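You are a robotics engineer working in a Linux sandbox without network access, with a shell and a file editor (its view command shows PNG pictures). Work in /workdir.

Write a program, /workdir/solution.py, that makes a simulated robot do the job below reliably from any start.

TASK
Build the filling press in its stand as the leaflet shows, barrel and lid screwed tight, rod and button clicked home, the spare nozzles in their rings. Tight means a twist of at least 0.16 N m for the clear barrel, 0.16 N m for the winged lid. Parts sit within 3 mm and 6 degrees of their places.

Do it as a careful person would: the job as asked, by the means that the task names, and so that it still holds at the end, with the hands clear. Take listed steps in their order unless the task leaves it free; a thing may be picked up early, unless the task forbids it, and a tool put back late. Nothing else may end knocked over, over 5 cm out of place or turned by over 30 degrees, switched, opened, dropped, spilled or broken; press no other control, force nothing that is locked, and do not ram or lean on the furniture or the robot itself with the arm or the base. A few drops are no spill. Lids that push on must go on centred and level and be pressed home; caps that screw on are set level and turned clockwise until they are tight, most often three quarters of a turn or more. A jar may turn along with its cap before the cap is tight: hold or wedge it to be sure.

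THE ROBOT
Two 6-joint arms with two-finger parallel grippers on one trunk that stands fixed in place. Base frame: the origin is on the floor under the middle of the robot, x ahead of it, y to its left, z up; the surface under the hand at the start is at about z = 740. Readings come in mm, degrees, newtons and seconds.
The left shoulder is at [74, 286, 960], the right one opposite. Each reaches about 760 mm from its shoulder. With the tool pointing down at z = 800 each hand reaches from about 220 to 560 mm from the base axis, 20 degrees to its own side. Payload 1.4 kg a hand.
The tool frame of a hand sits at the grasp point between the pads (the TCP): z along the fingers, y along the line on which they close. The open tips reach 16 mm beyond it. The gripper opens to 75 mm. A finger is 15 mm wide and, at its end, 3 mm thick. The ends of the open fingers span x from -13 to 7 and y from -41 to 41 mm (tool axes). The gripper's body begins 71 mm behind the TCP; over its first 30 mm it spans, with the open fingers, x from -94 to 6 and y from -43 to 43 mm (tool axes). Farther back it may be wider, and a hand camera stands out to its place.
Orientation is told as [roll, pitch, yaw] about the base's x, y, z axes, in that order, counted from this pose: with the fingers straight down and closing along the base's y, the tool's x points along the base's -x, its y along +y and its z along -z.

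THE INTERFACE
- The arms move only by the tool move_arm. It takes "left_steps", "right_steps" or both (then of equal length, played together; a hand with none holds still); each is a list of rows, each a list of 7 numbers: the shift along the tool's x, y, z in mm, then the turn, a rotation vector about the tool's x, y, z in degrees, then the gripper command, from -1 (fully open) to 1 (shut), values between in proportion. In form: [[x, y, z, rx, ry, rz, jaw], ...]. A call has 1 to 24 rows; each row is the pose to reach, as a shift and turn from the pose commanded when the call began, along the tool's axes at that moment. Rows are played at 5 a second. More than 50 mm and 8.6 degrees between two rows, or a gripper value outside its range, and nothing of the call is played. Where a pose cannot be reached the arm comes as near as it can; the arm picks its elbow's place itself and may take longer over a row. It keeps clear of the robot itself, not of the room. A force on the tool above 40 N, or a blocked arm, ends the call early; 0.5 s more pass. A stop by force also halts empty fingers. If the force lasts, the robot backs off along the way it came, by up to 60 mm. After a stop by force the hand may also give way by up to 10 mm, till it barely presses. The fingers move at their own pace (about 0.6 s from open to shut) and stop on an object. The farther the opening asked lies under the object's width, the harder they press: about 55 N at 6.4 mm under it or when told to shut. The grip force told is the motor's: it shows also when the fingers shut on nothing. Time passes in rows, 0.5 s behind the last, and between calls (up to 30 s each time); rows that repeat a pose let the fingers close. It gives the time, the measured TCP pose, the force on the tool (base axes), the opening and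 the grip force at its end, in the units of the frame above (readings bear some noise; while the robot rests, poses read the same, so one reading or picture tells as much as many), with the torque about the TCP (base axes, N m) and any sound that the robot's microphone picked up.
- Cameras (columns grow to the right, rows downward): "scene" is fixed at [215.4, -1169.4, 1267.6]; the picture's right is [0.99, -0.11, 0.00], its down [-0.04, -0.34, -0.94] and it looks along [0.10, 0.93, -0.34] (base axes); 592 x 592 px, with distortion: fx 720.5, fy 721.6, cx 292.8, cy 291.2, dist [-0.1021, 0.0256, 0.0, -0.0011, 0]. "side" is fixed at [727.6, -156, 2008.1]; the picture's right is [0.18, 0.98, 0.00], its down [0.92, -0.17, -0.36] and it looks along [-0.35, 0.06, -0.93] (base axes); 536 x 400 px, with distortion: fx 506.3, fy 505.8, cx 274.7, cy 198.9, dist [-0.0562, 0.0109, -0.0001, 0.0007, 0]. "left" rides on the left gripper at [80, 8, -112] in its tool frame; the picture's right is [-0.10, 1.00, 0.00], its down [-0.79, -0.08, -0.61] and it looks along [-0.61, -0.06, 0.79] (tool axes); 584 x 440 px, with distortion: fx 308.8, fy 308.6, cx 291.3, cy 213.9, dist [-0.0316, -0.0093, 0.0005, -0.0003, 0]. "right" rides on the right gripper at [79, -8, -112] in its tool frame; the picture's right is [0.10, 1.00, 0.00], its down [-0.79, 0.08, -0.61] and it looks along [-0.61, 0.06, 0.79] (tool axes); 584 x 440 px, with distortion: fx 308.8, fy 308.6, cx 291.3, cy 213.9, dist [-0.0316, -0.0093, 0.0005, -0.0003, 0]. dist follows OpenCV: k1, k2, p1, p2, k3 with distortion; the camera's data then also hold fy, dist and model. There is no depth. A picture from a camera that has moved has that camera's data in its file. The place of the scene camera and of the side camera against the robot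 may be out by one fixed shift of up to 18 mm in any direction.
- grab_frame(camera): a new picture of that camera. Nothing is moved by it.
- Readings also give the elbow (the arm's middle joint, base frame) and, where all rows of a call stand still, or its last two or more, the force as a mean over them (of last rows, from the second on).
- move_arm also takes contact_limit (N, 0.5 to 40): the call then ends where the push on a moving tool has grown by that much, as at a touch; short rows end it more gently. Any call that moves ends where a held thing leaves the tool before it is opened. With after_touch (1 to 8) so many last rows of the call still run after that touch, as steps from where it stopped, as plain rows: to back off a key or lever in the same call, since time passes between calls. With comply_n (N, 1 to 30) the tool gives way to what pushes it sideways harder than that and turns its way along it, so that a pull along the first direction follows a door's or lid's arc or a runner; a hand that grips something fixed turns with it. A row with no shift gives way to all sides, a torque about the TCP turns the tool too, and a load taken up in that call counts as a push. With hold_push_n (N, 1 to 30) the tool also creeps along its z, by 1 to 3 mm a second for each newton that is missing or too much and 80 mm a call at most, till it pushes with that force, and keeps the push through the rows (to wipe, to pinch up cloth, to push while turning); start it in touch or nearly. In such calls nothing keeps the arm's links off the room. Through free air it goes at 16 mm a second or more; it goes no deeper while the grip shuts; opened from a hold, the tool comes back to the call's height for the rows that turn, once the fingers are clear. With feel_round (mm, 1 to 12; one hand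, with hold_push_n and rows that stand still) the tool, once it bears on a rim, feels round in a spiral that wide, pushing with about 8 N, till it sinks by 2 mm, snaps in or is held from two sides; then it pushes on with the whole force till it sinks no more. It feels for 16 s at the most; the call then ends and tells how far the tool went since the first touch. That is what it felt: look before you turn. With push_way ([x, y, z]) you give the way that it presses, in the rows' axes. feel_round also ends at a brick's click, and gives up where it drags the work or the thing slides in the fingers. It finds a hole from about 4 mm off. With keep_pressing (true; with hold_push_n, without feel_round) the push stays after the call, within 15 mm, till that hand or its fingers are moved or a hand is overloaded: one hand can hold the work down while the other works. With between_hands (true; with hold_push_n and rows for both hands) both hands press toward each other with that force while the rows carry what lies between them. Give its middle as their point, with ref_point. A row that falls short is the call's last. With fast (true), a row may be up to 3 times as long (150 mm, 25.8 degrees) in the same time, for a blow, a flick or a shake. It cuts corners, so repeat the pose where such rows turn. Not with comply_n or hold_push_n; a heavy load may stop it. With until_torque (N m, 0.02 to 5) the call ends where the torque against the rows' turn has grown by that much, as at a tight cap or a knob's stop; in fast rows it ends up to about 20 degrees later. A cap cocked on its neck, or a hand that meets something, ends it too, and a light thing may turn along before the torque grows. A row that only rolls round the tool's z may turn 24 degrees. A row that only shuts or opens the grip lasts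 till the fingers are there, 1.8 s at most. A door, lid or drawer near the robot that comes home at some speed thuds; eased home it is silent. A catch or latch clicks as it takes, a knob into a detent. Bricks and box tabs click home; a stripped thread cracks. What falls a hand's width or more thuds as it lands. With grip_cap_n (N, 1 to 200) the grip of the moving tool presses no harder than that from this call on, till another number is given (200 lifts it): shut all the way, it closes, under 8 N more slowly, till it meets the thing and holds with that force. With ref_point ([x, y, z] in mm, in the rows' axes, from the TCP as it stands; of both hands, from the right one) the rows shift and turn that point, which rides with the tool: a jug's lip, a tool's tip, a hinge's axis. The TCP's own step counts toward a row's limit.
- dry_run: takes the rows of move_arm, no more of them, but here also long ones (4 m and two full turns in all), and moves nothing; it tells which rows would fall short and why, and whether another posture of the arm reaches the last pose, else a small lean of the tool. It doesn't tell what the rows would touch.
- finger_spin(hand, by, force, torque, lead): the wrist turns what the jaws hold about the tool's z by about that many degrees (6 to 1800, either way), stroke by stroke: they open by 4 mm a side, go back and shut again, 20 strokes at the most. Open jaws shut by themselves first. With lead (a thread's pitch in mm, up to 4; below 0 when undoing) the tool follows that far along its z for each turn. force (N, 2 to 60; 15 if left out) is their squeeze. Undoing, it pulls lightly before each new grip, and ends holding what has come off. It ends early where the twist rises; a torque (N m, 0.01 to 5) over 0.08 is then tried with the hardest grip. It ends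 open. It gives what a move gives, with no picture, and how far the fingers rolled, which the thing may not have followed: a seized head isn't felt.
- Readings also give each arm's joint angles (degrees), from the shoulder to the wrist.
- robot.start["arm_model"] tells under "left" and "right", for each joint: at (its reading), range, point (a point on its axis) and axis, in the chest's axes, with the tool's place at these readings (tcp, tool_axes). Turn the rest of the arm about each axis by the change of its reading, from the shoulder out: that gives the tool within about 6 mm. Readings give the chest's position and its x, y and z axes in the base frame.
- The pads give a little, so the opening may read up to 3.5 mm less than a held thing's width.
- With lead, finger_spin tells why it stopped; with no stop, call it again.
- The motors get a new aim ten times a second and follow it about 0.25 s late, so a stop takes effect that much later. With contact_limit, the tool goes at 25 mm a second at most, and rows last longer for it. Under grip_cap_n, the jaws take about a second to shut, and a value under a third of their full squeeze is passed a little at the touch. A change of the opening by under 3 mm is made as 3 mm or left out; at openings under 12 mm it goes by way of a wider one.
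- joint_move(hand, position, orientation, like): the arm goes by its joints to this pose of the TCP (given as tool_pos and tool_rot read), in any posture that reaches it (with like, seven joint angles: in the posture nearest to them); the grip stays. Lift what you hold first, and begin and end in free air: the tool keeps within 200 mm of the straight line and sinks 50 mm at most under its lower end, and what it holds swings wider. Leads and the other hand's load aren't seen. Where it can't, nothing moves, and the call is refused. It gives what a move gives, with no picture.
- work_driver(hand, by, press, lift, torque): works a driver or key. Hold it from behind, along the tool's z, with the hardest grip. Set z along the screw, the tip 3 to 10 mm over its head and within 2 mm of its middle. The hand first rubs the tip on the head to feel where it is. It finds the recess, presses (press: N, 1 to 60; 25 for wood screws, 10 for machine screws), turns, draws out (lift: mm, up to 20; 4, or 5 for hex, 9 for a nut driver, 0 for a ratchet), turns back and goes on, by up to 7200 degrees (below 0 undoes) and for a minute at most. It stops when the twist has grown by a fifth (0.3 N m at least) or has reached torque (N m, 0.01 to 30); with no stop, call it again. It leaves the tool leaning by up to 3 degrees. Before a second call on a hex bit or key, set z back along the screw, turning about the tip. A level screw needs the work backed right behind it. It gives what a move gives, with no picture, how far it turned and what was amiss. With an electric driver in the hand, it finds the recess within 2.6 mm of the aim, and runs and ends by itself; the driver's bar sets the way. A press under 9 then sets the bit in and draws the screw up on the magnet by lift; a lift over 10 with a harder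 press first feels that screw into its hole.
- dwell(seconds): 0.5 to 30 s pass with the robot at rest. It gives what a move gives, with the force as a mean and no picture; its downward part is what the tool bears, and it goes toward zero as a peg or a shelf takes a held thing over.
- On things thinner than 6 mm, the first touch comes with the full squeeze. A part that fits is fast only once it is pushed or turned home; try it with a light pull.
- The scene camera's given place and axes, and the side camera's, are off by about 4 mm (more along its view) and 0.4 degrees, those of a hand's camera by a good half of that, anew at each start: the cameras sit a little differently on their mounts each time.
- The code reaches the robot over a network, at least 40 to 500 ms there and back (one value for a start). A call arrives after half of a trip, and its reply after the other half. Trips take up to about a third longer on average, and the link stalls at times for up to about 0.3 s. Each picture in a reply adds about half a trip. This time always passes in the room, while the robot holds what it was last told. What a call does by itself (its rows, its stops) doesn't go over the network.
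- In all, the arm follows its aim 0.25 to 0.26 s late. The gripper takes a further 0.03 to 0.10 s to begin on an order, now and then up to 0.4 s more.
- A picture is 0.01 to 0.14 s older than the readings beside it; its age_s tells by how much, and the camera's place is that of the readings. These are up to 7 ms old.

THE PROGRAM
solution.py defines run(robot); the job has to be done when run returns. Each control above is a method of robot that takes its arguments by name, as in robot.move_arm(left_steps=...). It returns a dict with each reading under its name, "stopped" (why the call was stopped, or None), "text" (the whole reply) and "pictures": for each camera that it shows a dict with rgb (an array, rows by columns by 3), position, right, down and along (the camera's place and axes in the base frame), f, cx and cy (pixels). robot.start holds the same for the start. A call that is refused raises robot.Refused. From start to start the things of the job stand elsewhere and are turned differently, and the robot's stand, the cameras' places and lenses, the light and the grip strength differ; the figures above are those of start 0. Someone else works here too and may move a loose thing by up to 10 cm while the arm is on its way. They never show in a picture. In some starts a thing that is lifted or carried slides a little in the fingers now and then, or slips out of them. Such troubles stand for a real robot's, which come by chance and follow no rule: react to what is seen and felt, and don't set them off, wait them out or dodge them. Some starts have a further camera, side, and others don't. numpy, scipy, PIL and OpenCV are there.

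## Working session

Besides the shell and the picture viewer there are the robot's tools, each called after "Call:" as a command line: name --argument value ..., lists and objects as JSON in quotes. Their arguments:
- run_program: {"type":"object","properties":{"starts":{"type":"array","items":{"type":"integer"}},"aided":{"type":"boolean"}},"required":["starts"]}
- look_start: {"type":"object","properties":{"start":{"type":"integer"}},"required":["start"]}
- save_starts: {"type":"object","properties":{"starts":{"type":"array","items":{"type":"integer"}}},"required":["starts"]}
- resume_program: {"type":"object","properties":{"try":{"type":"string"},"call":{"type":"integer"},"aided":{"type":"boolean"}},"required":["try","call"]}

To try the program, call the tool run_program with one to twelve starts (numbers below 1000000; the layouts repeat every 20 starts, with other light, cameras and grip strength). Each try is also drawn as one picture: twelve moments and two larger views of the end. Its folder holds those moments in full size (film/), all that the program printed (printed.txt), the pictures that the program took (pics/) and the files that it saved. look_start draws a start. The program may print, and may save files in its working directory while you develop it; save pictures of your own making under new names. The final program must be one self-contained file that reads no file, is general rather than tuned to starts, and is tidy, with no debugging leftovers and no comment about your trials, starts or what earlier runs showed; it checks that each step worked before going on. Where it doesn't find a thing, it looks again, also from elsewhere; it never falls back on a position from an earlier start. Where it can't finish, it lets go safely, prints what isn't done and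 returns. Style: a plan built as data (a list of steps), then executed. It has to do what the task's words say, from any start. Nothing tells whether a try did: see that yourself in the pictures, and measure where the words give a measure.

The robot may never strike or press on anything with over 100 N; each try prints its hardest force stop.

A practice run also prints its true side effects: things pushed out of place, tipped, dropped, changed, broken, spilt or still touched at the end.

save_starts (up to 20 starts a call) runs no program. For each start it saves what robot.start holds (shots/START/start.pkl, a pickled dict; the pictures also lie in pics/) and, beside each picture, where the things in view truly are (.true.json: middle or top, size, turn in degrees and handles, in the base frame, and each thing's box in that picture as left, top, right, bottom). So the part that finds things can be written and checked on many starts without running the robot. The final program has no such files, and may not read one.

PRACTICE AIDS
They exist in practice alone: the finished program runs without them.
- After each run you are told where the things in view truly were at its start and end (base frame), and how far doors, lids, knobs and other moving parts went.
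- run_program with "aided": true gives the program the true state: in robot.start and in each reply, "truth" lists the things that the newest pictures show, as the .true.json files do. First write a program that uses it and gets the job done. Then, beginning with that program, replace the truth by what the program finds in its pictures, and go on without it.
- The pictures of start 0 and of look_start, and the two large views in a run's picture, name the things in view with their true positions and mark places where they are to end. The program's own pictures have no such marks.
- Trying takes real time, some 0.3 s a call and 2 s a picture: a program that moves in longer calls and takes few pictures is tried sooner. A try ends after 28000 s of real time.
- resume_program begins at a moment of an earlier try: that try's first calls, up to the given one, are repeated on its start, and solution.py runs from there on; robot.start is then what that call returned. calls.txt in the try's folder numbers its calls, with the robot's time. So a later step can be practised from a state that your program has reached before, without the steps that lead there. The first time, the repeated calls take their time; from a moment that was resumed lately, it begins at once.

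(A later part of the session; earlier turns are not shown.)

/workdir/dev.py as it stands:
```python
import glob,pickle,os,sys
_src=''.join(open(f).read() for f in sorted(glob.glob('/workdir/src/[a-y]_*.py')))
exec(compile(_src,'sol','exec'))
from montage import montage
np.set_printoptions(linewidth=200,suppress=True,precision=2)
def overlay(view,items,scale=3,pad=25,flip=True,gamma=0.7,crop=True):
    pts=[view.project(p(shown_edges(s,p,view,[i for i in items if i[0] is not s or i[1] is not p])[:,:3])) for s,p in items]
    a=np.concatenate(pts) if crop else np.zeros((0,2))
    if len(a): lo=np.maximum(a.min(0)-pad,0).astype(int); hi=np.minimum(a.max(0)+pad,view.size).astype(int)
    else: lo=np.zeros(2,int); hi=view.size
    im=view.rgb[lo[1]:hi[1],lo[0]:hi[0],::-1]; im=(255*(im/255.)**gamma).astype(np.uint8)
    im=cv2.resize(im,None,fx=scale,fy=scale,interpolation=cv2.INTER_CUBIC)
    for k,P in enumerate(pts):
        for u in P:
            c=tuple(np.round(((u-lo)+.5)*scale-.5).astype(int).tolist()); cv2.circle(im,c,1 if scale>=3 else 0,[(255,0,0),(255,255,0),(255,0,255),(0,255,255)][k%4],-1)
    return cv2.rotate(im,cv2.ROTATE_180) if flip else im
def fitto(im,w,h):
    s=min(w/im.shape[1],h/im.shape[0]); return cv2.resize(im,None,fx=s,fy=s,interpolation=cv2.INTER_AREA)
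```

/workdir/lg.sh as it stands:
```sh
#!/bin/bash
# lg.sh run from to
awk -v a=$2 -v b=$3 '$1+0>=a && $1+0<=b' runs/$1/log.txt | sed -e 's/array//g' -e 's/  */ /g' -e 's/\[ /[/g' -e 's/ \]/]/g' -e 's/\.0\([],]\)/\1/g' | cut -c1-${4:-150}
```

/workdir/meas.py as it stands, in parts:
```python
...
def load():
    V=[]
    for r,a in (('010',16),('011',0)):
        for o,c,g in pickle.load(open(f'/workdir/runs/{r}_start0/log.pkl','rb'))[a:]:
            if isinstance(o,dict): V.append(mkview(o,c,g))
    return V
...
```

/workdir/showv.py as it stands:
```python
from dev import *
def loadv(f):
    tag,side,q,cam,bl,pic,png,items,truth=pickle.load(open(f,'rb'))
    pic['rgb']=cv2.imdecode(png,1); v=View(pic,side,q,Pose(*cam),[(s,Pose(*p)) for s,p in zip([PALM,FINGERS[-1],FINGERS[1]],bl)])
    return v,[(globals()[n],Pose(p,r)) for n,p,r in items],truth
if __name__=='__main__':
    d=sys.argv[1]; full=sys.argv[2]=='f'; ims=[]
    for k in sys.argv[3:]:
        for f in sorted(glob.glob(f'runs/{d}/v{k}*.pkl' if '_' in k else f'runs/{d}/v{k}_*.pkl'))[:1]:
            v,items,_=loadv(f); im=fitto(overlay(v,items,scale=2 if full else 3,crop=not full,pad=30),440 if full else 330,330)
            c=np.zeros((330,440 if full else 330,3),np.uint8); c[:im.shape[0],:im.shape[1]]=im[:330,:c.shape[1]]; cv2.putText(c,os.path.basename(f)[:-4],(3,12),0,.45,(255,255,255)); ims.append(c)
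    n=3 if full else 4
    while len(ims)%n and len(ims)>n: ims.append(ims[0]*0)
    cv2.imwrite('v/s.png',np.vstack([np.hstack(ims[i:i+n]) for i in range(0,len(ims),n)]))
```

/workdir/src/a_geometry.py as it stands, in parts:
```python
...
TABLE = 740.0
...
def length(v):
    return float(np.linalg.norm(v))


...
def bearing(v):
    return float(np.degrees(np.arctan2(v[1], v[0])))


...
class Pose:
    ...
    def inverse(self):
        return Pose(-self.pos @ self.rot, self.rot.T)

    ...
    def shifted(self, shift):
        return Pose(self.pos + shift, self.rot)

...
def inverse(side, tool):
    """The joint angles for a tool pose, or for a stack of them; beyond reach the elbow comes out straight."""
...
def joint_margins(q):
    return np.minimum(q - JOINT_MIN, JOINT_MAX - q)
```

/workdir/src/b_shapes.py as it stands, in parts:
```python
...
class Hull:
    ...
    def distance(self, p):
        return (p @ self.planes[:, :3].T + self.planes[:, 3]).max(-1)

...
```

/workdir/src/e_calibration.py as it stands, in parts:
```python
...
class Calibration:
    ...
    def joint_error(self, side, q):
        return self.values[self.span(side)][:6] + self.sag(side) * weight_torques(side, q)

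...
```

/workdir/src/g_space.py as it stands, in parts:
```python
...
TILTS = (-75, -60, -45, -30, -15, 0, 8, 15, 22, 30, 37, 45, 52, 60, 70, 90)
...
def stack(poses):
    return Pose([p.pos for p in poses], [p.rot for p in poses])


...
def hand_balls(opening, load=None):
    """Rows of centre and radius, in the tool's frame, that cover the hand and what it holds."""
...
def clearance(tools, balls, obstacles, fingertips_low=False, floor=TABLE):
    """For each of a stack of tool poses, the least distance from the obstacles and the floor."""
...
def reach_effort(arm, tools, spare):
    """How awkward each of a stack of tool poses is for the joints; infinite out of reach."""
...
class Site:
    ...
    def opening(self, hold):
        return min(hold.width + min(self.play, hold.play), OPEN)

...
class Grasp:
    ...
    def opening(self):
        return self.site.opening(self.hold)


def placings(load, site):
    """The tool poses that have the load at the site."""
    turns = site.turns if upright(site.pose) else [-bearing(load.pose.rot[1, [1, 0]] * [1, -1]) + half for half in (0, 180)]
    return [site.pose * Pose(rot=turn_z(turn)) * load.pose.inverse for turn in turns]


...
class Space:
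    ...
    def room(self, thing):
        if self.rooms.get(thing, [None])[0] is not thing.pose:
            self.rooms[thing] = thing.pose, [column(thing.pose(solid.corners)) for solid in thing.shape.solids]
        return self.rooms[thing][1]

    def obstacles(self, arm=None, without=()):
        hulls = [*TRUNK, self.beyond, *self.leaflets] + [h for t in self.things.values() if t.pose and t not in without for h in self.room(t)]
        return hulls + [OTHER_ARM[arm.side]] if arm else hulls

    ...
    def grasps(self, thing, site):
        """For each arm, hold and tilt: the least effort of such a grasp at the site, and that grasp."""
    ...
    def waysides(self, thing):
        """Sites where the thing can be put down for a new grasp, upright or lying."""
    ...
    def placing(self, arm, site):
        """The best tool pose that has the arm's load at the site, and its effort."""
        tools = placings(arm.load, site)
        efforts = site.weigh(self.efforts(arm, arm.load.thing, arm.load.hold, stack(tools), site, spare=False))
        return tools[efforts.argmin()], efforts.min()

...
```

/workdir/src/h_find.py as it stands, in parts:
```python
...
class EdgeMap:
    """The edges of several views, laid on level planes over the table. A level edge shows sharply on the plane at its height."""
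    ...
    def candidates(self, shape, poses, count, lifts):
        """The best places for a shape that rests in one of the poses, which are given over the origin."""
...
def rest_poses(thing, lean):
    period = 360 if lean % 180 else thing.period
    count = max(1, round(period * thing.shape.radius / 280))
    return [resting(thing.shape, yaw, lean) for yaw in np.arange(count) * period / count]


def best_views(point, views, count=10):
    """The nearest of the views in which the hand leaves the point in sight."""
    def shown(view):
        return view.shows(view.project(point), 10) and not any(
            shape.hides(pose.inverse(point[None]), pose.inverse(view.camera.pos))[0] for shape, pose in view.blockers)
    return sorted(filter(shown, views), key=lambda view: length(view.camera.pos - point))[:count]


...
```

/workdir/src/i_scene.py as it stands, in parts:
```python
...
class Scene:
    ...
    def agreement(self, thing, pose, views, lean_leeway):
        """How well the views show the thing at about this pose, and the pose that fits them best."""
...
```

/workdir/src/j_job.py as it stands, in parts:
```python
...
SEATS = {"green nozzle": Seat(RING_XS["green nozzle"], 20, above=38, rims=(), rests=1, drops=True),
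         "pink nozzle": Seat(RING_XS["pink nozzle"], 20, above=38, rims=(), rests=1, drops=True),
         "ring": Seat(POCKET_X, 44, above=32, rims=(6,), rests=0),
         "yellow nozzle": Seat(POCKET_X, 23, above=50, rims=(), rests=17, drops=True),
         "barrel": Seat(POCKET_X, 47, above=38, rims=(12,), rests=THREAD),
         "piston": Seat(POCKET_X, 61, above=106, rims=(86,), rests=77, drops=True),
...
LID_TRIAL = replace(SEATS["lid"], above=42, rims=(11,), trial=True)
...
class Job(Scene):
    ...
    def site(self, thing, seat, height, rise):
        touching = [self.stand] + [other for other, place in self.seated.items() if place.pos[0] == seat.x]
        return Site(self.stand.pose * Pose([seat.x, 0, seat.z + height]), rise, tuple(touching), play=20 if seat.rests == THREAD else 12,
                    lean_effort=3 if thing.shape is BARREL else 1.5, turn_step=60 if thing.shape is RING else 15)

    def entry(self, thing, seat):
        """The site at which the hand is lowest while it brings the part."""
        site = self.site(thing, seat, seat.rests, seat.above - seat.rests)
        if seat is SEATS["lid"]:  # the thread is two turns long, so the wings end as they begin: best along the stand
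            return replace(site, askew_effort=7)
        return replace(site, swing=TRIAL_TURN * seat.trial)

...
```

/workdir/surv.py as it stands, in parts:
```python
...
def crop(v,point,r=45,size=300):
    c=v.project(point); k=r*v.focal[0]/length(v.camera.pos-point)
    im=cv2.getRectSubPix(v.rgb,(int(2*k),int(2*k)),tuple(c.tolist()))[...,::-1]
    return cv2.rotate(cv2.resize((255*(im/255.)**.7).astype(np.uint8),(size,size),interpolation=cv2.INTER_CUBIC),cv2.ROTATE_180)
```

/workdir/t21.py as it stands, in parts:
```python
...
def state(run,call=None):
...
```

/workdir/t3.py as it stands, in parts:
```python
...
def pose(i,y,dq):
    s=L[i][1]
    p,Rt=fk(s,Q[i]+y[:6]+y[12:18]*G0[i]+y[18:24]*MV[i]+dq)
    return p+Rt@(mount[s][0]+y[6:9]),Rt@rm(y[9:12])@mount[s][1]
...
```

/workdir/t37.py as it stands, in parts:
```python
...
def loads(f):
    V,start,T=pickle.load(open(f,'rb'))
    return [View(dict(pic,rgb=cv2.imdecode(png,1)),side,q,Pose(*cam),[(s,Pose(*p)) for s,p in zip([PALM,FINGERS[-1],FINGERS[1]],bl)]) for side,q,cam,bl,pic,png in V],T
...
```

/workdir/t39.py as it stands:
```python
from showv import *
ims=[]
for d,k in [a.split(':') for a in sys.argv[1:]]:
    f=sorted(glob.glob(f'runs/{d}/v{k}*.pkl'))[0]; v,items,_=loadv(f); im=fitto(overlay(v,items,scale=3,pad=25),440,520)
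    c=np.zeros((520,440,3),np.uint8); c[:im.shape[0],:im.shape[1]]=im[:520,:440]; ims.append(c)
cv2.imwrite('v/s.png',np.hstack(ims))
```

Call:
run_program --starts '[26,30,27,28,31,64,25]' --aided true

```text
start 26: the program ran to its end; ended at 542 s after 293 calls; force stops 0; side effects: none; picture: runs/049_start26/film.png
truly, at the start (base frame, mm): press stand middle [531.0, 63.0, 765.0], turned -77.0 degrees; nozzle ring middle [416.0, 78.0, 747.0], turned -99.0 degrees; pink nozzle middle [412.0, -10.0, 759.0], turned 67.0 degrees; yellow nozzle middle [444.0, 228.0, 759.0], turned -115.0 degrees; green nozzle middle [390.0, 371.0, 759.0], turned -22.0 degrees; piston middle [642.0, 162.0, 751.0], turned 14.0 degrees; clear barrel middle [573.0, -102.0, 760.0], turned -17.0 degrees; plunger rod middle [383.0, 146.0, 798.0], turned -88.0 degrees; winged lid middle [393.0, -119.0, 751.0], turned -8.0 degrees; thumb button middle [453.0, 405.0, 752.0], turned 167.0 degrees; drying block middle [381.0, 212.0, 756.0], turned -88.0 degrees; green felt pen middle [447.0, 514.0, 758.0], turned -90.0 degrees
truly, at the end (base frame, mm): press stand middle [531.0, 63.0, 765.0], turned -77.0 degrees; nozzle ring middle [416.0, 78.0, 747.0], turned -99.0 degrees; pink nozzle middle [412.0, -10.0, 759.0], turned 67.0 degrees; yellow nozzle middle [444.0, 228.0, 759.0], turned -115.0 degrees; green nozzle middle [563.0, 242.0, 751.0], turned 19.0 degrees; piston middle [642.0, 162.0, 751.0], turned 14.0 degrees; clear barrel middle [573.0, -102.0, 760.0], turned -17.0 degrees; plunger rod middle [383.0, 146.0, 798.0], turned -88.0 degrees; winged lid middle [393.0, -119.0, 751.0], turned -8.0 degrees; thumb button middle [453.0, 405.0,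 752.0], turned 167.0 degrees; crank handle middle [347.0, 560.0, 756.0], turned -90.0 degrees; green felt pen middle [447.0, 514.0, 758.0], turned -90.0 degrees; pen rest middle [447.0, 509.0, 749.0], turned -90.0 degrees; rubber chuck middle [347.0, 625.0, 750.0], turned -90.0 degrees; small wheel middle [427.0, 625.0, 754.0], turned -90.0 degrees; drying block middle [381.0, 212.0, 756.0], turned -88.0 degrees
green nozzle: the green nozzle is nowhere to be seen
green nozzle: the green nozzle is nowhere to be seen
CRASH SystemError('same trouble again')
calls 293 real 415 cpu 84 MB 467

start 30: the program ran to its end; ended at 1770 s after 968 calls; force stops 0; side effects: none; picture: runs/049_start30/film.png
truly, at the start (base frame, mm): press stand middle [531.0, 39.0, 765.0], turned -86.0 degrees; nozzle ring middle [587.0, 298.0, 747.0], turned 51.0 degrees; pink nozzle middle [351.0, 48.0, 759.0], turned -86.0 degrees; yellow nozzle middle [423.0, 222.0, 759.0], turned -130.0 degrees; green nozzle middle [427.0, 72.0, 759.0], turned -26.0 degrees; piston middle [642.0, -173.0, 751.0], turned -58.0 degrees; clear barrel middle [512.0, -134.0, 760.0], turned 81.0 degrees; plunger rod middle [354.0, 144.0, 798.0], turned -94.0 degrees; winged lid middle [379.0, -122.0, 751.0], turned -132.0 degrees; thumb button middle [624.0, 83.0, 752.0], turned 87.0 degrees; drying block middle [358.0, 210.0, 756.0], turned -94.0 degrees; green felt pen middle [447.0, 464.0, 758.0], turned -90.0 degrees; pen rest middle [447.0, 459.0, 749.0], turned -90.0 degrees; crank handle middle [347.0, 510.0, 756.0], turned -90.0 degrees; thumb nut middle [522.0, 470.0, 747.0], turned -90.0 degrees
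truly, at the end (base frame, mm): press stand middle [530.0, 40.0, 765.0], turned -90.0 degrees; nozzle ring middle [529.0, 80.0, 791.0], turned -32.0 degrees; pink nozzle middle [531.0, -21.0, 779.0], turned -84.0 degrees; yellow nozzle middle [530.0, 80.0, 782.0], turned -164.0 degrees; green nozzle middle [530.0, 21.0, 779.0], turned -39.0 degrees; piston middle [529.0, 80.0, 812.0], turned -40.0 degrees; clear barrel middle [529.0, 80.0, 837.0], turned -130.0 degrees; plunger rod middle [529.0, 80.0, 867.0], turned -94.0 degrees; winged lid middle [529.0, 80.0, 888.0], turned -89.0 degrees; thumb button middle [529.0, 80.0, 924.0], turned 119.0 degrees; crank handle middle [347.0, 510.0, 756.0], turned -90.0 degrees; rubber chuck middle [347.0, 575.0, 750.0], turned -90.0 degrees; green felt pen middle [447.0, 464.0, 758.0], turned -90.0 degrees; pen rest middle [447.0, 459.0, 749.0], turned -90.0 degrees; small wheel middle [427.0, 575.0, 754.0], turned -90.0 degrees; drying block middle [357.0, 210.0, 756.0], turned -94.0 degrees
barrel: the right arm did not get there: stopped in row 5 (right hand): the held thing left the tool; the commanded pose is now the measured one
lid: the fingers did not get round the lid
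lid: the fingers did not get round the lid
The filling press is built.
calls 968 real 1134 cpu 105 MB 459

start 27: the program ran to its end; ended at 1496 s after 935 calls; force stops 0; side effects: none; picture: runs/049_start27/film.png
truly, at the start (base frame, mm): press stand middle [540.0, -41.0, 765.0], turned 82.0 degrees; nozzle ring middle [530.0, 126.0, 747.0], turned -179.0 degrees; pink nozzle middle [500.0, 228.0, 759.0], turned -43.0 degrees; yellow nozzle middle [251.0, -53.0, 759.0], turned 158.0 degrees; green nozzle middle [421.0, 137.0, 759.0], turned 19.0 degrees; piston middle [431.0, -222.0, 751.0], turned 18.0 degrees; clear barrel middle [306.0, -106.0, 761.0], turned -174.0 degrees; plunger rod middle [315.0, -29.0, 798.0], turned -96.0 degrees; winged lid middle [511.0, -209.0, 751.0], turned -91.0 degrees; thumb button middle [425.0, -17.0, 752.0], turned 64.0 degrees; crank handle middle [297.0, 410.0, 756.0], turned -90.0 degrees; rubber chuck middle [297.0, 475.0, 750.0], turned -90.0 degrees; drying block middle [321.0, 37.0, 756.0], turned -96.0 degrees; small wheel middle [377.0, 475.0, 754.0], turned -90.0 degrees; drive wheel middle [352.0, 570.0, 753.0], turned -90.0 degrees; white boiled egg middle [302.0, 655.0, 773.0], turned -90.0 degrees
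truly, at the end (base frame, mm): press stand middle [540.0, -41.0, 765.0], turned 81.0 degrees; nozzle ring middle [533.0, -81.0, 791.0], turned 138.0 degrees; pink nozzle middle [549.0, 18.0, 779.0], turned -159.0 degrees; yellow nozzle middle [534.0, -81.0, 782.0], turned 63.0 degrees; green nozzle middle [542.0, -23.0, 779.0], turned -4.0 degrees; piston middle [534.0, -81.0, 812.0], turned 28.0 degrees; clear barrel middle [533.0, -81.0, 837.0], turned -170.0 degrees; plunger rod middle [534.0, -81.0, 867.0], turned -129.0 degrees; winged lid middle [533.0, -81.0, 888.0], turned -99.0 degrees; thumb button middle [534.0, -81.0, 924.0], turned 41.0 degrees; small wheel middle [377.0, 475.0, 754.0], turned -90.0 degrees; drive wheel middle [352.0, 570.0, 753.0], turned -90.0 degrees; green felt pen middle [397.0, 364.0, 758.0], turned -90.0 degrees; pen rest middle [397.0, 359.0, 749.0], turned -90.0 degrees; white boiled egg middle [302.0, 655.0, 773.0], turned -90.0 degrees; wooden ring middle [302.0, 655.0, 746.0], turned -90.0 degrees
The filling press is built.
calls 935 real 1078 cpu 121 MB 457

start 28: the program ran to its end; ended at 870 s after 580 calls; force stops 0; side effects: none; picture: runs/049_start28/film.png
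truly, at the start (base frame, mm): press stand middle [367.0, -160.0, 765.0], turned -75.0 degrees; nozzle ring middle [639.0, 85.0, 747.0], turned 171.0 degrees; pink nozzle middle [368.0, 298.0, 759.0], turned -5.0 degrees; yellow nozzle middle [448.0, 177.0, 750.0], turned 14.0 degrees; green nozzle middle [421.0, 236.0, 759.0], turned 173.0 degrees; piston middle [363.0, 77.0, 751.0], turned 99.0 degrees; clear barrel middle [607.0, -92.0, 760.0], turned -165.0 degrees; plunger rod middle [430.0, 4.0, 798.0], turned -95.0 degrees; winged lid middle [560.0, -185.0, 751.0], turned -41.0 degrees; thumb button middle [552.0, 292.0, 752.0], turned -96.0 degrees; crank handle middle [347.0, 510.0, 756.0], turned -90.0 degrees; rubber chuck middle [347.0, 575.0, 750.0], turned -90.0 degrees; green felt pen middle [447.0, 464.0, 758.0], turned -90.0 degrees; pen rest middle [447.0, 459.0, 749.0], turned -90.0 degrees; small wheel middle [427.0, 575.0, 754.0], turned -90.0 degrees; drying block middle [436.0, 70.0, 756.0], turned -95.0 degrees
truly, at the end (base frame, mm): press stand middle [367.0, -160.0, 765.0], turned -75.0 degrees; nozzle ring middle [357.0, -121.0, 791.0], turned 166.0 degrees; pink nozzle middle [383.0, -218.0, 779.0], turned -122.0 degrees; yellow nozzle middle [357.0, -122.0, 782.0], turned -88.0 degrees; green nozzle middle [372.0, -178.0, 779.0], turned 130.0 degrees; piston middle [358.0, -121.0, 812.0], turned 46.0 degrees; clear barrel middle [357.0, -121.0, 837.0], turned -67.0 degrees; plunger rod middle [360.0, -125.0, 866.0], turned -111.0 degrees; winged lid middle [505.0, -200.0, 751.0], turned 47.0 degrees; thumb button middle [552.0, 292.0, 752.0], turned -96.0 degrees; green felt pen middle [447.0, 464.0, 758.0], turned -90.0 degrees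; pen rest middle [447.0, 459.0, 749.0], turned -90.0 degrees; thumb nut middle [522.0, 470.0, 747.0], turned -90.0 degrees; purple pen holder middle [590.0, 465.0, 782.0], turned -90.0 degrees; striper base middle [556.0, 630.0, 798.0], turned -90.0 degrees
rod: the rod does not click
rod: the fingers missed the rod
rod: the fingers did not get round the rod
rod: the fingers did not get round the rod
rod: the fingers missed the rod
rod: the rod does not click
Stopped: the rod could not be fitted. Not done: click home rod, screw tight lid, click home button.
calls 580 real 694 cpu 92 MB 459

start 31: the program ran to its end; ended at 1305 s after 810 calls; force stops 0; side effects: none; picture: runs/049_start31/film.png
truly, at the start (base frame, mm): press stand middle [608.0, 73.0, 765.0], turned -93.0 degrees; nozzle ring middle [537.0, -185.0, 747.0], turned -171.0 degrees; pink nozzle middle [446.0, 233.0, 759.0], turned 155.0 degrees; yellow nozzle middle [379.0, -144.0, 759.0], turned -1.0 degrees; green nozzle middle [437.0, 312.0, 759.0], turned 161.0 degrees; piston middle [649.0, -73.0, 751.0], turned 84.0 degrees; clear barrel middle [505.0, -65.0, 760.0], turned -170.0 degrees; plunger rod middle [362.0, 138.0, 798.0], turned -92.0 degrees; winged lid middle [444.0, 55.0, 751.0], turned 154.0 degrees; thumb button middle [354.0, 34.0, 752.0], turned 90.0 degrees; drying block middle [365.0, 204.0, 756.0], turned -92.0 degrees; green felt pen middle [447.0, 464.0, 758.0], turned -90.0 degrees; crank handle middle [347.0, 510.0, 756.0], turned -90.0 degrees; pen rest middle [447.0, 459.0, 749.0], turned -90.0 degrees; thumb nut middle [522.0, 470.0, 747.0], turned -90.0 degrees; rubber chuck middle [347.0, 575.0, 750.0], turned -90.0 degrees
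truly, at the end (base frame, mm): press stand middle [606.0, 74.0, 765.0], turned -95.0 degrees; nozzle ring middle [609.0, 113.0, 791.0], turned 142.0 degrees; pink nozzle middle [601.0, 13.0, 779.0], turned 118.0 degrees; yellow nozzle middle [610.0, 114.0, 782.0], turned 35.0 degrees; green nozzle middle [604.0, 55.0, 779.0], turned 80.0 degrees; piston middle [609.0, 114.0, 812.0], turned 95.0 degrees; clear barrel middle [609.0, 113.0, 837.0], turned 3.0 degrees; plunger rod middle [609.0, 114.0, 867.0], turned -92.0 degrees; winged lid middle [609.0, 113.0, 888.0], turned 85.0 degrees; thumb button middle [609.0, 114.0, 924.0], turned 115.0 degrees; crank handle middle [347.0, 510.0, 756.0], turned -90.0 degrees; rubber chuck middle [347.0, 575.0, 750.0], turned -90.0 degrees; green felt pen middle [447.0, 464.0, 758.0], turned -90.0 degrees; pen rest middle [447.0, 459.0, 749.0], turned -90.0 degrees; small wheel middle [427.0, 575.0, 754.0], turned -90.0 degrees; thumb nut middle [522.0, 470.0, 747.0], turned -90.0 degrees
ring: the fingers did not get round the ring
The filling press is built.
calls 810 real 899 cpu 106 MB 455

start 64: the program did not end by itself; ended at 1588 s after 930 calls; force stops 1, the hardest at 40 N; side effects: none; picture: runs/049_start64/film.png
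truly, at the start (base frame, mm): press stand middle [667.0, 38.0, 765.0], turned -95.0 degrees; nozzle ring middle [768.0, -90.0, 747.0], turned 1.0 degrees; pink nozzle middle [521.0, 156.0, 759.0], turned -27.0 degrees; yellow nozzle middle [387.0, 374.0, 759.0], turned 121.0 degrees; green nozzle middle [401.0, -45.0, 759.0], turned -145.0 degrees; piston middle [583.0, 167.0, 751.0], turned -17.0 degrees; clear barrel middle [552.0, -180.0, 760.0], turned 178.0 degrees; plunger rod middle [406.0, 92.0, 798.0], turned -103.0 degrees; winged lid middle [545.0, 68.0, 751.0], turned 1.0 degrees; thumb button middle [429.0, -120.0, 752.0], turned -150.0 degrees; drying block middle [421.0, 156.0, 756.0], turned -103.0 degrees; green felt pen middle [497.0, 464.0, 758.0], turned -90.0 degrees; pen rest middle [497.0, 459.0, 749.0], turned -90.0 degrees; crank handle middle [397.0, 510.0, 756.0], turned -90.0 degrees
truly, at the end (base frame, mm): press stand middle [667.0, 38.0, 765.0], turned -95.0 degrees; nozzle ring middle [670.0, 78.0, 791.0], turned 83.0 degrees; pink nozzle middle [662.0, -23.0, 779.0], turned -60.0 degrees; yellow nozzle middle [670.0, 78.0, 782.0], turned 68.0 degrees; green nozzle middle [665.0, 19.0, 779.0], turned -117.0 degrees; piston middle [583.0, 167.0, 751.0], turned -17.0 degrees; clear barrel middle [670.0, 78.0, 837.0], turned 116.0 degrees; plunger rod middle [406.0, 92.0, 798.0], turned -103.0 degrees; winged lid middle [517.0, -3.0, 751.0], turned -11.0 degrees; thumb button middle [429.0, -120.0, 752.0], turned -150.0 degrees; crank handle middle [397.0, 510.0, 756.0], turned -90.0 degrees; rubber chuck middle [397.0, 575.0, 750.0], turned -90.0 degrees; drying block middle [421.0, 156.0, 756.0], turned -103.0 degrees; green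 felt pen middle [497.0, 464.0, 758.0], turned -90.0 degrees; pen rest middle [497.0, 459.0, 749.0], turned -90.0 degrees; small wheel middle [477.0, 575.0, 754.0], turned -90.0 degrees
barrel: the left arm did not get there: stopped in row 2 (left hand): the force on the tool passed its limit at 40 N (the readings are from after the stop); the commanded pose is now the measured one
lid: no grasp on the lid suits its seat

start 25: the program ran to its end; ended at 1743 s after 1104 calls; force stops 0; side effects: none; picture: runs/049_start25/film.png
truly, at the start (base frame, mm): press stand middle [577.0, -15.0, 765.0], turned -90.0 degrees; nozzle ring middle [472.0, 74.0, 747.0], turned 149.0 degrees; pink nozzle middle [608.0, 182.0, 759.0], turned 43.0 degrees; yellow nozzle middle [517.0, 266.0, 759.0], turned 42.0 degrees; green nozzle middle [313.0, 134.0, 759.0], turned 20.0 degrees; piston middle [502.0, -185.0, 751.0], turned 2.0 degrees; clear barrel middle [363.0, 4.0, 760.0], turned -10.0 degrees; plunger rod middle [393.0, 89.0, 798.0], turned -82.0 degrees; winged lid middle [385.0, -105.0, 751.0], turned -174.0 degrees; thumb button middle [673.0, -97.0, 752.0], turned -4.0 degrees; crank handle middle [347.0, 460.0, 756.0], turned -90.0 degrees; rubber chuck middle [347.0, 525.0, 750.0], turned -90.0 degrees; small wheel middle [427.0, 525.0, 754.0], turned -90.0 degrees; drying block middle [383.0, 154.0, 756.0], turned -82.0 degrees; green felt pen middle [447.0, 414.0, 758.0], turned -90.0 degrees; pen rest middle [447.0, 409.0, 749.0], turned -90.0 degrees
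truly, at the end (base frame, mm): press stand middle [575.0, -16.0, 765.0], turned -92.0 degrees; nozzle ring middle [576.0, 24.0, 791.0], turned 28.0 degrees; pink nozzle middle [573.0, -77.0, 779.0], turned -2.0 degrees; yellow nozzle middle [577.0, 24.0, 782.0], turned -171.0 degrees; green nozzle middle [574.0, -35.0, 779.0], turned -21.0 degrees; piston middle [575.0, 23.0, 812.0], turned 9.0 degrees; clear barrel middle [576.0, 24.0, 837.0], turned 111.0 degrees; plunger rod middle [575.0, 23.0, 867.0], turned -92.0 degrees; winged lid middle [576.0, 24.0, 888.0], turned 91.0 degrees; thumb button middle [575.0, 24.0, 924.0], turned -7.0 degrees; crank handle middle [347.0, 460.0, 756.0], turned -90.0 degrees; rubber chuck middle [347.0, 525.0, 750.0], turned -90.0 degrees; green felt pen middle [447.0, 414.0, 758.0], turned -90.0 degrees; small wheel middle [427.0, 525.0, 754.0], turned -90.0 degrees; pen rest middle [447.0, 409.0, 749.0], turned -90.0 degrees; drive wheel middle [402.0, 620.0, 753.0], turned -90.0 degrees
barrel: the stand was not seen where it had been
lid: the fingers did not get round the lid
button: the button does not go into its hole
The filling press is built.
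calls 1104 real 1252 cpu 153 MB 465
```

```bash
cd /workdir && ./lg.sh 049_start26 70 300 170; echo; ./lg.sh 049_start28 425 520 170
```

```text
75 survey 24
75 find stand [0.77 0. 0.] (([524.88, 61.96, 765.]), 0) ([531, 63, 765], [740, 790], -77, 0)
75 find block [0.81 0.63 0.51] (([369.5 , 218.93, 756.]), 0) ([381, 212, 756], [740, 772], -88, 0)
75 find ring [0.87 0.66 0.35] (([406.66, 85.12, 747.5]), 0) ([416, 78, 747], [740, 755], -99, 0)
75 find lid [0.83 0.29 0.] (([386.75, -111.98, 751.5]), 0) ([393, -119, 751], [740, 763], -8, 0)
75 find button [0.89 0.62 0.32] (([437.03, 412.54, 751.5]), 0) ([453, 405, 752], [740, 765], 167, 0)
75 find piston [0.81 0.75 0.62] (([630.53, 173.77, 751.35]), 0) ([642, 162, 751], [740, 763], 14, 0)
75 find barrel [0.69 0.39 0.38] (([568.9 , -89.52, 760.55]), 90) ([573, -102, 760], [740, 781], -17, 90)
75 find green nozzle [0.87 0.32 0.25] (([374.79, 377.94, 759.]), 0) ([390, 371, 759], [740, 778], -22, 0)
75 find pink nozzle [0.9 0.27 0.] (([403.6 , -1.91, 759.]), 0) ([412, -10, 759], [740, 778], 67, 0)
75 find yellow nozzle [0.89 0. 0.] (([431.64, 236.03, 759.]), 0) ([444, 228, 759], [740, 778], -115, 0)
75 find rod [0.76 0.5 0.44] (([373.01, 153.42, 796.63]), 0) ([383, 146, 798], [744, 852], -88, 0)
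75 ===== set_in green nozzle
75 take green nozzle left tilt 15 26.5 False [375.35 377.31 740.] to goal
80 measure green nozzle 0.8 166 [-1.39 -0.9 -0.46 -0.08 -0.05 0.04] 0.8
85 grip [0.15 0.01 0.34] [-0.46 0.85 0.44] 25.9
88 in hand 0.8 149 [0.65 0.71 -0.61 0.39 0.45 -0.43]
92 in hand 0.81 151 [-0.1 1. 0.04 -0.04 -3.29 0.03]
92 measure stand 0.86 259 [1.74 0.2 -1.36 -0.12 0.17 0.05] 0.86
92 let down [550.97 268.01 774.25] 35 lean 47
116 locate green nozzle 6
116 find green nozzle [0.46 0.28 0.] None ([563, 242, 751], [726, 775], 19, 69)
190 locate green nozzle 24
190 find green nozzle [0.47 0.31 0.] None ([563, 242, 751], [726, 775], 19, 69)
190 TROUBLE the green nozzle is nowhere to be seen
195 take green nozzle left tilt 22 26.5 False [550.26 236.37 744.57] to goal
200 measure green nozzle 0.37 171 [-1.02 -3.33 0.21 -0.03 -0.01 2.99] 0.37
219 locate green nozzle 6
219 find green nozzle [0.45 0.34 0.] None ([563, 242, 751], [726, 775], 19, 69)
293 locate green nozzle 24
293 find green nozzle [0.49 0.34 0.] None ([563, 242, 751], [726, 775], 19, 69)
293 TROUBLE the green nozzle is nowhere to be seen
293 Traceback (most recent call last):

426 in hand 0.78 197 [-0.18 0.97 -0.08 -0.08 -0.51 0.04]
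430 in hand 0.78 201 [0.18 1.01 0.96 -0.09 -1.36 0.04]
430 measure stand 0.81 1019 [-0.08 -0.41 0.08 0.08 0.06 -0.08] 0.81
432 over at [-0.5 -1. 91.1] lean [-0.1 0.] yaw 0.0 F [0.1 -0.1 -1.4]
433 touch at [-0.2 -0.7 80.] lean [-0.3 -0.] yaw 0.1 F [0.1 -0.1 -1.8]
436 down at [-0.2 -1.1 76.] lean [-0.1 0.] yaw 0.0 F [-0.1 -0. -1.8]
440 measure stand 0.83 1062 [-0.33 0.71 1.21 0.07 0.07 0.12] 0.83
440 check piston 0.53 284 [0.27 0.7 0.86 0.53 -0.44 -0.1]
440 truth ([357, -121, 812], [801, 824], 48, 0)
440 ===== click_home rod
440 take rod right tilt 15 80 False [421.58 3.75 743.71] to goal
444 measure rod 0.75 171 [0.04 1.53 -0.85 -0.1 -0.08 -3.47] 0.75
448 grip [0.31 -0.52 -0.24] [0.41 -0.52 -0.74] 10.9
451 slid? 0.78 0.8 [-0.64 0.55 13.88 -0.4 0.49 0.13]
451 in hand 0.8 178 [-0.97 0.78 -0.66 0.13 -0.46 -0.14]
455 slid? 0.8 0.75 [0.71 1.21 10.94 -0.53 0.35 0.19]
455 in hand 0.8 171 [-3.9 0.7 -10.29 0.23 0.57 -0.25]
455 measure stand 0.89 611 [-0.13 -1.76 2.03 0.03 0. -0.35] 0.89
463 over at [1. -2.9 19.] lean [-0.5 -0.1] yaw 0.1 F [0.6 0.7 -3.7]
464 touch at [0.4 -2.2 18.8] lean [0.4 0.1] yaw 0.1 F [1.5 1. -7.9]
468 in hand 0.76 170 [0.11 -0. 1.48 0.07 1.18 -0.08]
468 measure stand 0.86 608 [0.01 0.62 1.97 0.06 0.04 0.13] 0.86
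475 over at [0.2 -0.6 17.7] lean [-0.3 -0.2] yaw 0.0 F [0.7 0.2 -3.1]
476 touch at [-0.5 2.1 17.2] lean [0.4 0.2] yaw -0.0 F [1.4 0.9 -6.9]
480 slid? 0.8 0.78 [0.38 0.41 -9.53 0.05 -0.02 -0.02]
480 in hand 0.78 170 [1.79 0.07 3.64 -0.01 0.52 0.01]
480 measure stand 0.88 580 [-0.42 0.34 2. 0.07 0.09 0.08] 0.88
484 over at [0.9 -4.4 15.8] lean [-0.4 -0.1] yaw -0.0 F [0.3 -0.1 0.6]
485 touch at [1.5 -6.5 4.3] lean [-0.7 -0.2] yaw -0.0 F [0.5 0. -1.9]
486 down at [1. -6.3 4.1] lean [0.1 -0.2] yaw 0.0 F [0.1 -0.2 -2.9]
487 6 N at [-3.1 5.5 4.6] lean [-0. 0.1] yaw -0.0 F [-0. 0. -3.]
488 10 N at [-3.1 5.4 4.7] lean [0. 0.2] yaw -0.0 F [0.2 -0.2 -3.]
489 14 N at [-3.4 5.3 4.5] lean [0. 0.2] yaw -0.1 F [0.1 -0.1 -2.9]
490 17 N at [-3.3 5.3 4.4] lean [0. -0.] yaw -0.1 F [-0. 0. -3.]
491 20 N at [-3.5 5.1 4.3] lean [0.1 -0.1] yaw -0.1 F [-0.1 0.2 -3.]
492 24 N at [-2.5 5.7 4.6] lean [-0. -0.2] yaw -0.0 F [0.1 -0.2 -3.1]
492 TROUBLE the rod does not click
500 stroke right 8 80
504 measure stand 0.76 830 [0.66 0.39 1. 0.19 0.09 0.2] 0.76
509 grip [0.23 0.05 -0.3] [0.33 0.06 -0.3] 0.0
509 TROUBLE the fingers missed the rod
517 stroke right 8 80
```

```bash
cd /workdir && ./lg.sh 049_start64 0 940 150 | awk '/=====/{print} /TROUBLE|take|let down|>>/{print}' | tail -32; ./lg.sh 049_start64 880 940 170; tail -5 runs/049_start64/printed.txt
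```

```text
258 ===== set_in yellow nozzle
258 take yellow nozzle left tilt 45 26.5 False [366.16 378.05 740.] to goal
285 ===== screw_tight barrel
285 take barrel right tilt -45 70 False [588.12 -177.54 760.55] ('relay', ([475., -150., 740.]), np.True_)
290 take barrel right tilt -45 70 False [588.1 -186.83 760.55] ('relay', ([475., -150., 740.]), np.True_)
309 take barrel left tilt 45 70 False [474.27 -150.23 740.] to goal
402 >> stopped in row 2 (left hand): the force on the tool passed its limit at 40 N (the readings are from after the stop); the commanded pose is now 
402 TROUBLE the left arm did not get there: stopped in row 2 (left hand): the force on the tool passed its limit at 40 N (the readings are from after 
527 ===== try_thread lid
527 take lid left tilt 30 4 False [527.15 72.73 740.] None
540 let down [496.19 0. 762.3] 30 lean 0
564 take lid left tilt 30 4 False [500. 4.32 740.] None
575 let down [495.96 -0. 762.14] 30 lean 0
598 take lid left tilt 30 4 False [500.07 4.19 740.] None
610 let down [495.53 -0. 762.53] 30 lean 0
633 take lid left tilt 30 4 False [500.51 3.85 740.] None
645 let down [496.22 0. 760.94] 30 lean 0
669 take lid left tilt 30 4 False [500.88 3.83 740.] None
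683 let down [495.94 0. 761.93] 30 lean 0
707 take lid left tilt 30 4 False [502.44 2.02 740.] None
718 let down [495.14 -0. 761.93] 30 lean 0
743 TROUBLE no grasp on the lid suits its seat
748 take lid left tilt 30 4 False [499.71 3.45 740.] None
761 let down [495.77 0. 763.27] 30 lean 0
785 take lid left tilt 30 4 False [499.62 3.33 740.] None
796 let down [495.79 0. 763.34] 30 lean 0
819 take lid left tilt 30 4 False [500.2 3.57 740.] None
832 let down [495.44 0. 762.52] 30 lean 0
856 take lid left tilt 30 4 False [501.87 2.31 740.] None
868 let down [495.92 0. 762.5] 30 lean 0
892 take lid left tilt 30 4 False [499.87 1.75 740.] None
905 let down [495.85 -0. 762.7] 30 lean 0
892 locate lid 6
892 find lid [0.89 0.38 0.] (([499.87, 1.75, 751.5]), 0) ([517, -3, 751], [740, 763], -11, 0)
892 take lid left tilt 30 4 False [499.87 1.75 740.] None
897 measure lid 0.84 366 [0.18 -0.82 0.36 -0.04 0.1 -0.15] 0.84
902 grip [-0.24 0.13 0.13] [-0.03 -0.27 0.18] 47.2
905 let down [495.85 -0. 762.7] 30 lean 0
930 locate lid 6
930 find lid [0.9 0.4 0.] (([500.98, 2.1 , 751.5]), 0) ([517, -3, 751], [740, 763], -11, 0)
barrel: the left arm did not get there: stopped in row 2 (left hand): the force on the tool passed its limit at 40 N (the readings are from after the stop); the commanded pose is now the measured one
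lid: no grasp on the lid suits its seat
```

```bash
cd /workdir && python3 t39.py 049_start28:451_hand 049_start28:455_hand 049_start26:200_measure && cat > t46.py <<'EOF'
from t21 import *
j=state('049_start26',92); a=j.arms['left']; t=j.things['green nozzle']; site=j.entry(t,SEATS[t.name])
tools=stack(placings(a.load,site)); print(a.load.pose.pos,a.load.pose.axis)
print('reach',reach_effort(a,tools,False),reach_effort(a,tools.shifted(Z*site.rise),False))
print('gap',clearance(tools,hand_balls(site.opening(a.load.hold)),j.space.obstacles(a,(t,*site.touching)),True))
print(joint_margins(a.aim),a.aim)
W=j.space.waysides(t); print(len(W),[round(j.space.placing(a,s)[1],1) for s in W])
j=state('049_start64',527); t=j.things['lid']; site=j.entry(t,LID_TRIAL); print(site.pose.pos,site.rise)
for sw in (30,15,0):
  for dz in (0,-3):
    e,g=j.space.grasps(t,replace(site,swing=sw,pose=site.pose.shifted(Z*dz))); print(sw,dz,[(g[k].arm.side,TILTS[k%len(TILTS)],g[k].hold.fingertips,round(e[k],1)) for k in np.argsort(e)[:4] if np.isfinite(e[k])])
EOF
python3 t46.py
```

```text
[ 9.2   0.99 42.32] [-0.2  -0.   -0.98]
reach [1.14 1.01 1.   1.11 1.36 1.83  inf  inf  inf  inf  inf  inf  inf  inf  inf  inf  inf  inf  inf  inf  inf  inf 1.97 1.43] [inf inf inf inf inf inf inf inf inf inf inf inf inf inf inf inf inf inf inf inf inf inf inf inf]
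gap [67.92 63.77 57.52 68.04 74.92 68.33 64.14 62.46 63.41 62.28 57.92 59.18 62.21 66.79 69.56 69.58 67.3  60.13 56.75 59.05 60.83 61.18 63.45 64.16]
[143.54  56.91  20.12  29.95  86.83 117.31] [29.46 61.09 42.12 58.05 91.17 -0.69]
39 [np.float64(inf), np.float64(inf), np.float64(inf), np.float64(inf), np.float64(inf), np.float64(inf), np.float64(inf), np.float64(inf), np.float64(inf), np.float64(inf), np.float64(inf), np.float64(inf), np.float64(inf), np.float64(inf), np.float64(inf), np.float64(inf), np.float64(inf), np.float64(inf), np.float64(inf), np.float64(inf), np.float64(inf), np.float64(inf), np.float64(inf), np.float64(inf), np.float64(inf), np.float64(inf), np.float64(inf), np.float64(inf), np.float64(inf), np.float64(inf), np.float64(inf), np.float64(inf), np.float64(inf), np.float64(inf), np.float64(inf), np.float64(inf), np.float64(inf), np.float64(inf), np.float64(inf)]
[654.05  83.73 882.  ] 36.0
30 0 [('left', 52, 3.5, np.float64(4.9)), ('left', 52, 3.5, np.float64(4.9)), ('left', 52, 3.5, np.float64(4.9)), ('left', 52, 3.5, np.float64(4.9))]
30 -3 [('left', 52, 3.5, np.float64(4.9)), ('left', 52, 3.5, np.float64(4.9)), ('left', 52, 3.5, np.float64(4.9)), ('left', 52, 3.5, np.float64(4.9))]
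15 0 [('left', 52, 3.5, np.float64(4.6)), ('left', 52, 3.5, np.float64(4.6)), ('left', 52, 3.5, np.float64(4.6)), ('left', 52, 3.5, np.float64(4.6))]
15 -3 [('left', 52, 3.5, np.float64(4.6)), ('left', 52, 3.5, np.float64(4.6)), ('left', 52, 3.5, np.float64(4.6)), ('left', 52, 3.5, np.float64(4.6))]
0 0 [('left', 45, 3.5, np.float64(3.5)), ('left', 45, 3.5, np.float64(3.5)), ('left', 45, 3.5, np.float64(3.5)), ('left', 45, 3.5, np.float64(3.5))]
0 -3 [('left', 45, 3.5, np.float64(3.5)), ('left', 45, 3.5, np.float64(3.5)), ('left', 45, 3.5, np.float64(3.5)), ('left', 45, 3.5, np.float64(3.5))]
```

View /workdir/v/s.png

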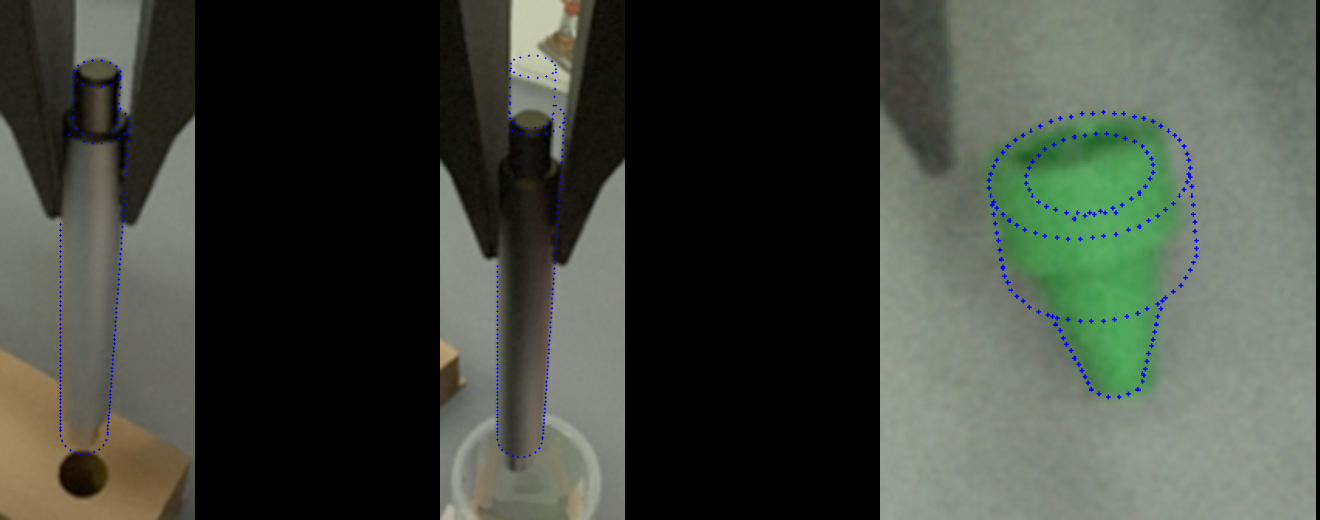

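```bash
cd /workdir && grep -h -E "take lid|stroke" runs/046_start64/log.txt | sed -e 's/array//g' -e 's/  */ /g' | cut -c1-120 | tail -14; grep -h "slid?" runs/0[34]*/log.txt | awk '$3>$4+0.04' | sed 's/  */ /g' | cut -c1-90; cat > t46.py <<'EOF'
from t21 import *
j=state('049_start26',92); a=j.arms['left']; t=j.things['green nozzle']; site=j.entry(t,SEATS[t.name])
tools=stack(placings(a.load,site)); print(site.rise,a.load.hold)
print(inverse('left',tools)[:3],inverse('left',tools.shifted(Z*site.rise))[:3], a.calibration.joint_error('left', np.array([0, 35, 70, 50, 90, 0.0])))
print(j.space.placing(a,site)[1])
EOF
python3 t46.py
```

```text
510 stroke left 60 70
529 stroke left 52 70
549 stroke left 60 70
572 stroke left 52 70
609 take lid left tilt 52 16.5 False [527.78 72.88 740. ] to goal
768 take lid left tilt 45 3.5 False [ 524.84 -125.44 740. ] to goal
814 stroke left 70 16.5
826 stroke left 70 3.5
843 stroke left 70 16.5
856 stroke left 60 3.5
861 stroke left 60 3.5
878 stroke left 70 16.5
891 stroke left 70 16.5
903 stroke left 70 3.5
502 slid? 0.73 0.62 [ 1.06 0.35 -6.53 1.46 -0.49 -0.4 ]
225 slid? 0.53 0.48 [ 0.35 2.43 -8.75 1.77 0.24 -0.43]
319 slid? 0.76 0.7 [-0.08 0.3 -4.65 0.16 -0.19 -0.01]
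669 slid? 0.85 0.77 [-0.33 -0.02 -0.68 -0.87 -0.91 0.23]
189 slid? 0.69 0.62 [-0.9 0.86 -1.13 1.31 -0.21 0.37]
419 slid? 0.78 0.72 [ 0.56 0.04 12.62 -0.04 -0.31 -0.09]
494 slid? 0.87 0.76 [ -0.32 -0.12 -12.23 -0.09 0.67 0.31]
265 slid? 0.63 0.53 [-2.39 1.58 -0.24 -0.6 -0.01 1.04]
199 slid? 0.81 0.68 [-2.13 -0.22 1.84 0.09 0.5 0.29]
347 slid? 0.8 0.55 [ -1.02 0.07 -11.65 -0.23 0.19 0. ]
455 slid? 0.8 0.75 [ 0.71 1.21 10.94 -0.53 0.35 0.19]
259 slid? 0.77 0.52 [ 0.18 0.96 -9.65 0.24 0.04 -0.15]
37 Hold(width=26.6, fingertips=26.5, spins=(0, 15, 30, 45, 60, 75, 90, 105, 120, 135, 150, 165, 180, 195, 210, 225, 240, 255, 270, 285, 300, 315, 330, 345), effort=0.0, from_below=False, rise=0.0, play=20.0, loose=False)
[[ 28.38  72.5   29.07  68.62  83.85 -31.67]
 [ 28.13  72.34  29.47  67.16  86.53 -17.11]
 [ 27.84  72.38  29.4   66.66  89.43  -2.68]] [[ 28.38  75.96  13.76  80.47  83.85 -31.67]
 [ 28.13  75.98  13.76  79.21  86.53 -17.11]
 [ 27.84  76.    13.76  78.69  89.43  -2.68]] [-1.39  0.31  0.45  2.58 -1.43 -2.24]
inf
```

```bash
cd /workdir && cat > t47.py <<'EOF'
from t37 import *
run,c,name=sys.argv[1],int(sys.argv[2]),sys.argv[3].replace('_',' ')
j=state(run,c); V,T=loads(f'runs/{run}/s{c}.pkl'); t=j.things[name]; j.brightness=0; em=EdgeMap(V); tr=np.array(T[name]['centre'],float); print(T[name])
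for lean in t.leans:
    C=em.candidates(t.shape,rest_poses(t,lean),25,(-1,0,1))
    for k,p in enumerate(C):
        m=p(t.shape.centre)
        if length((m-tr)[:2])<35:
            others=[x for x in j.things.values() if x.pose and x is not t and x not in j.seated]
            print(lean,k,m,round(bearing(p.axis)),'agree %.2f'%j.agreement(t,p,V,0.3)[0],'room',round(min(h.distance(m*[1,1,0]+Z*TABLE) for x in others for h in j.space.room(x))),'leaf',[round(h.distance(m*[1,1,0]+Z*TABLE)) for h in j.space.leaflets])
near=best_views(tr,V,6)
cv2.imwrite('v/s.png',np.hstack([crop(v,tr,size=220) for v in near]))
EOF
python3 t47.py 049_start26 116 green_nozzle; python3 t47.py 049_start26 190 green_nozzle
```

```text
{'name': 'green nozzle', 'centre': [563.0, 242.0, 751.0], 'size': [27.0, 27.0, 38.0], 'yaw': 19.0, 'tilt': 69, 'foot_top_z': [726.0, 775.0]}
69 5 [544.   254.   747.87] 95 agree 0.50 room 92 leaf [109]
180 8 [552. 262. 762.] 0 agree 0.32 room 97 leaf [102]
{'name': 'green nozzle', 'centre': [563.0, 242.0, 751.0], 'size': [27.0, 27.0, 38.0], 'yaw': 19.0, 'tilt': 69, 'foot_top_z': [726.0, 775.0]}
69 0 [544.   254.   747.87] 95 agree 0.51 room 92 leaf [109]
180 4 [550. 262. 762.] 0 agree 0.35 room 98 leaf [103]
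```

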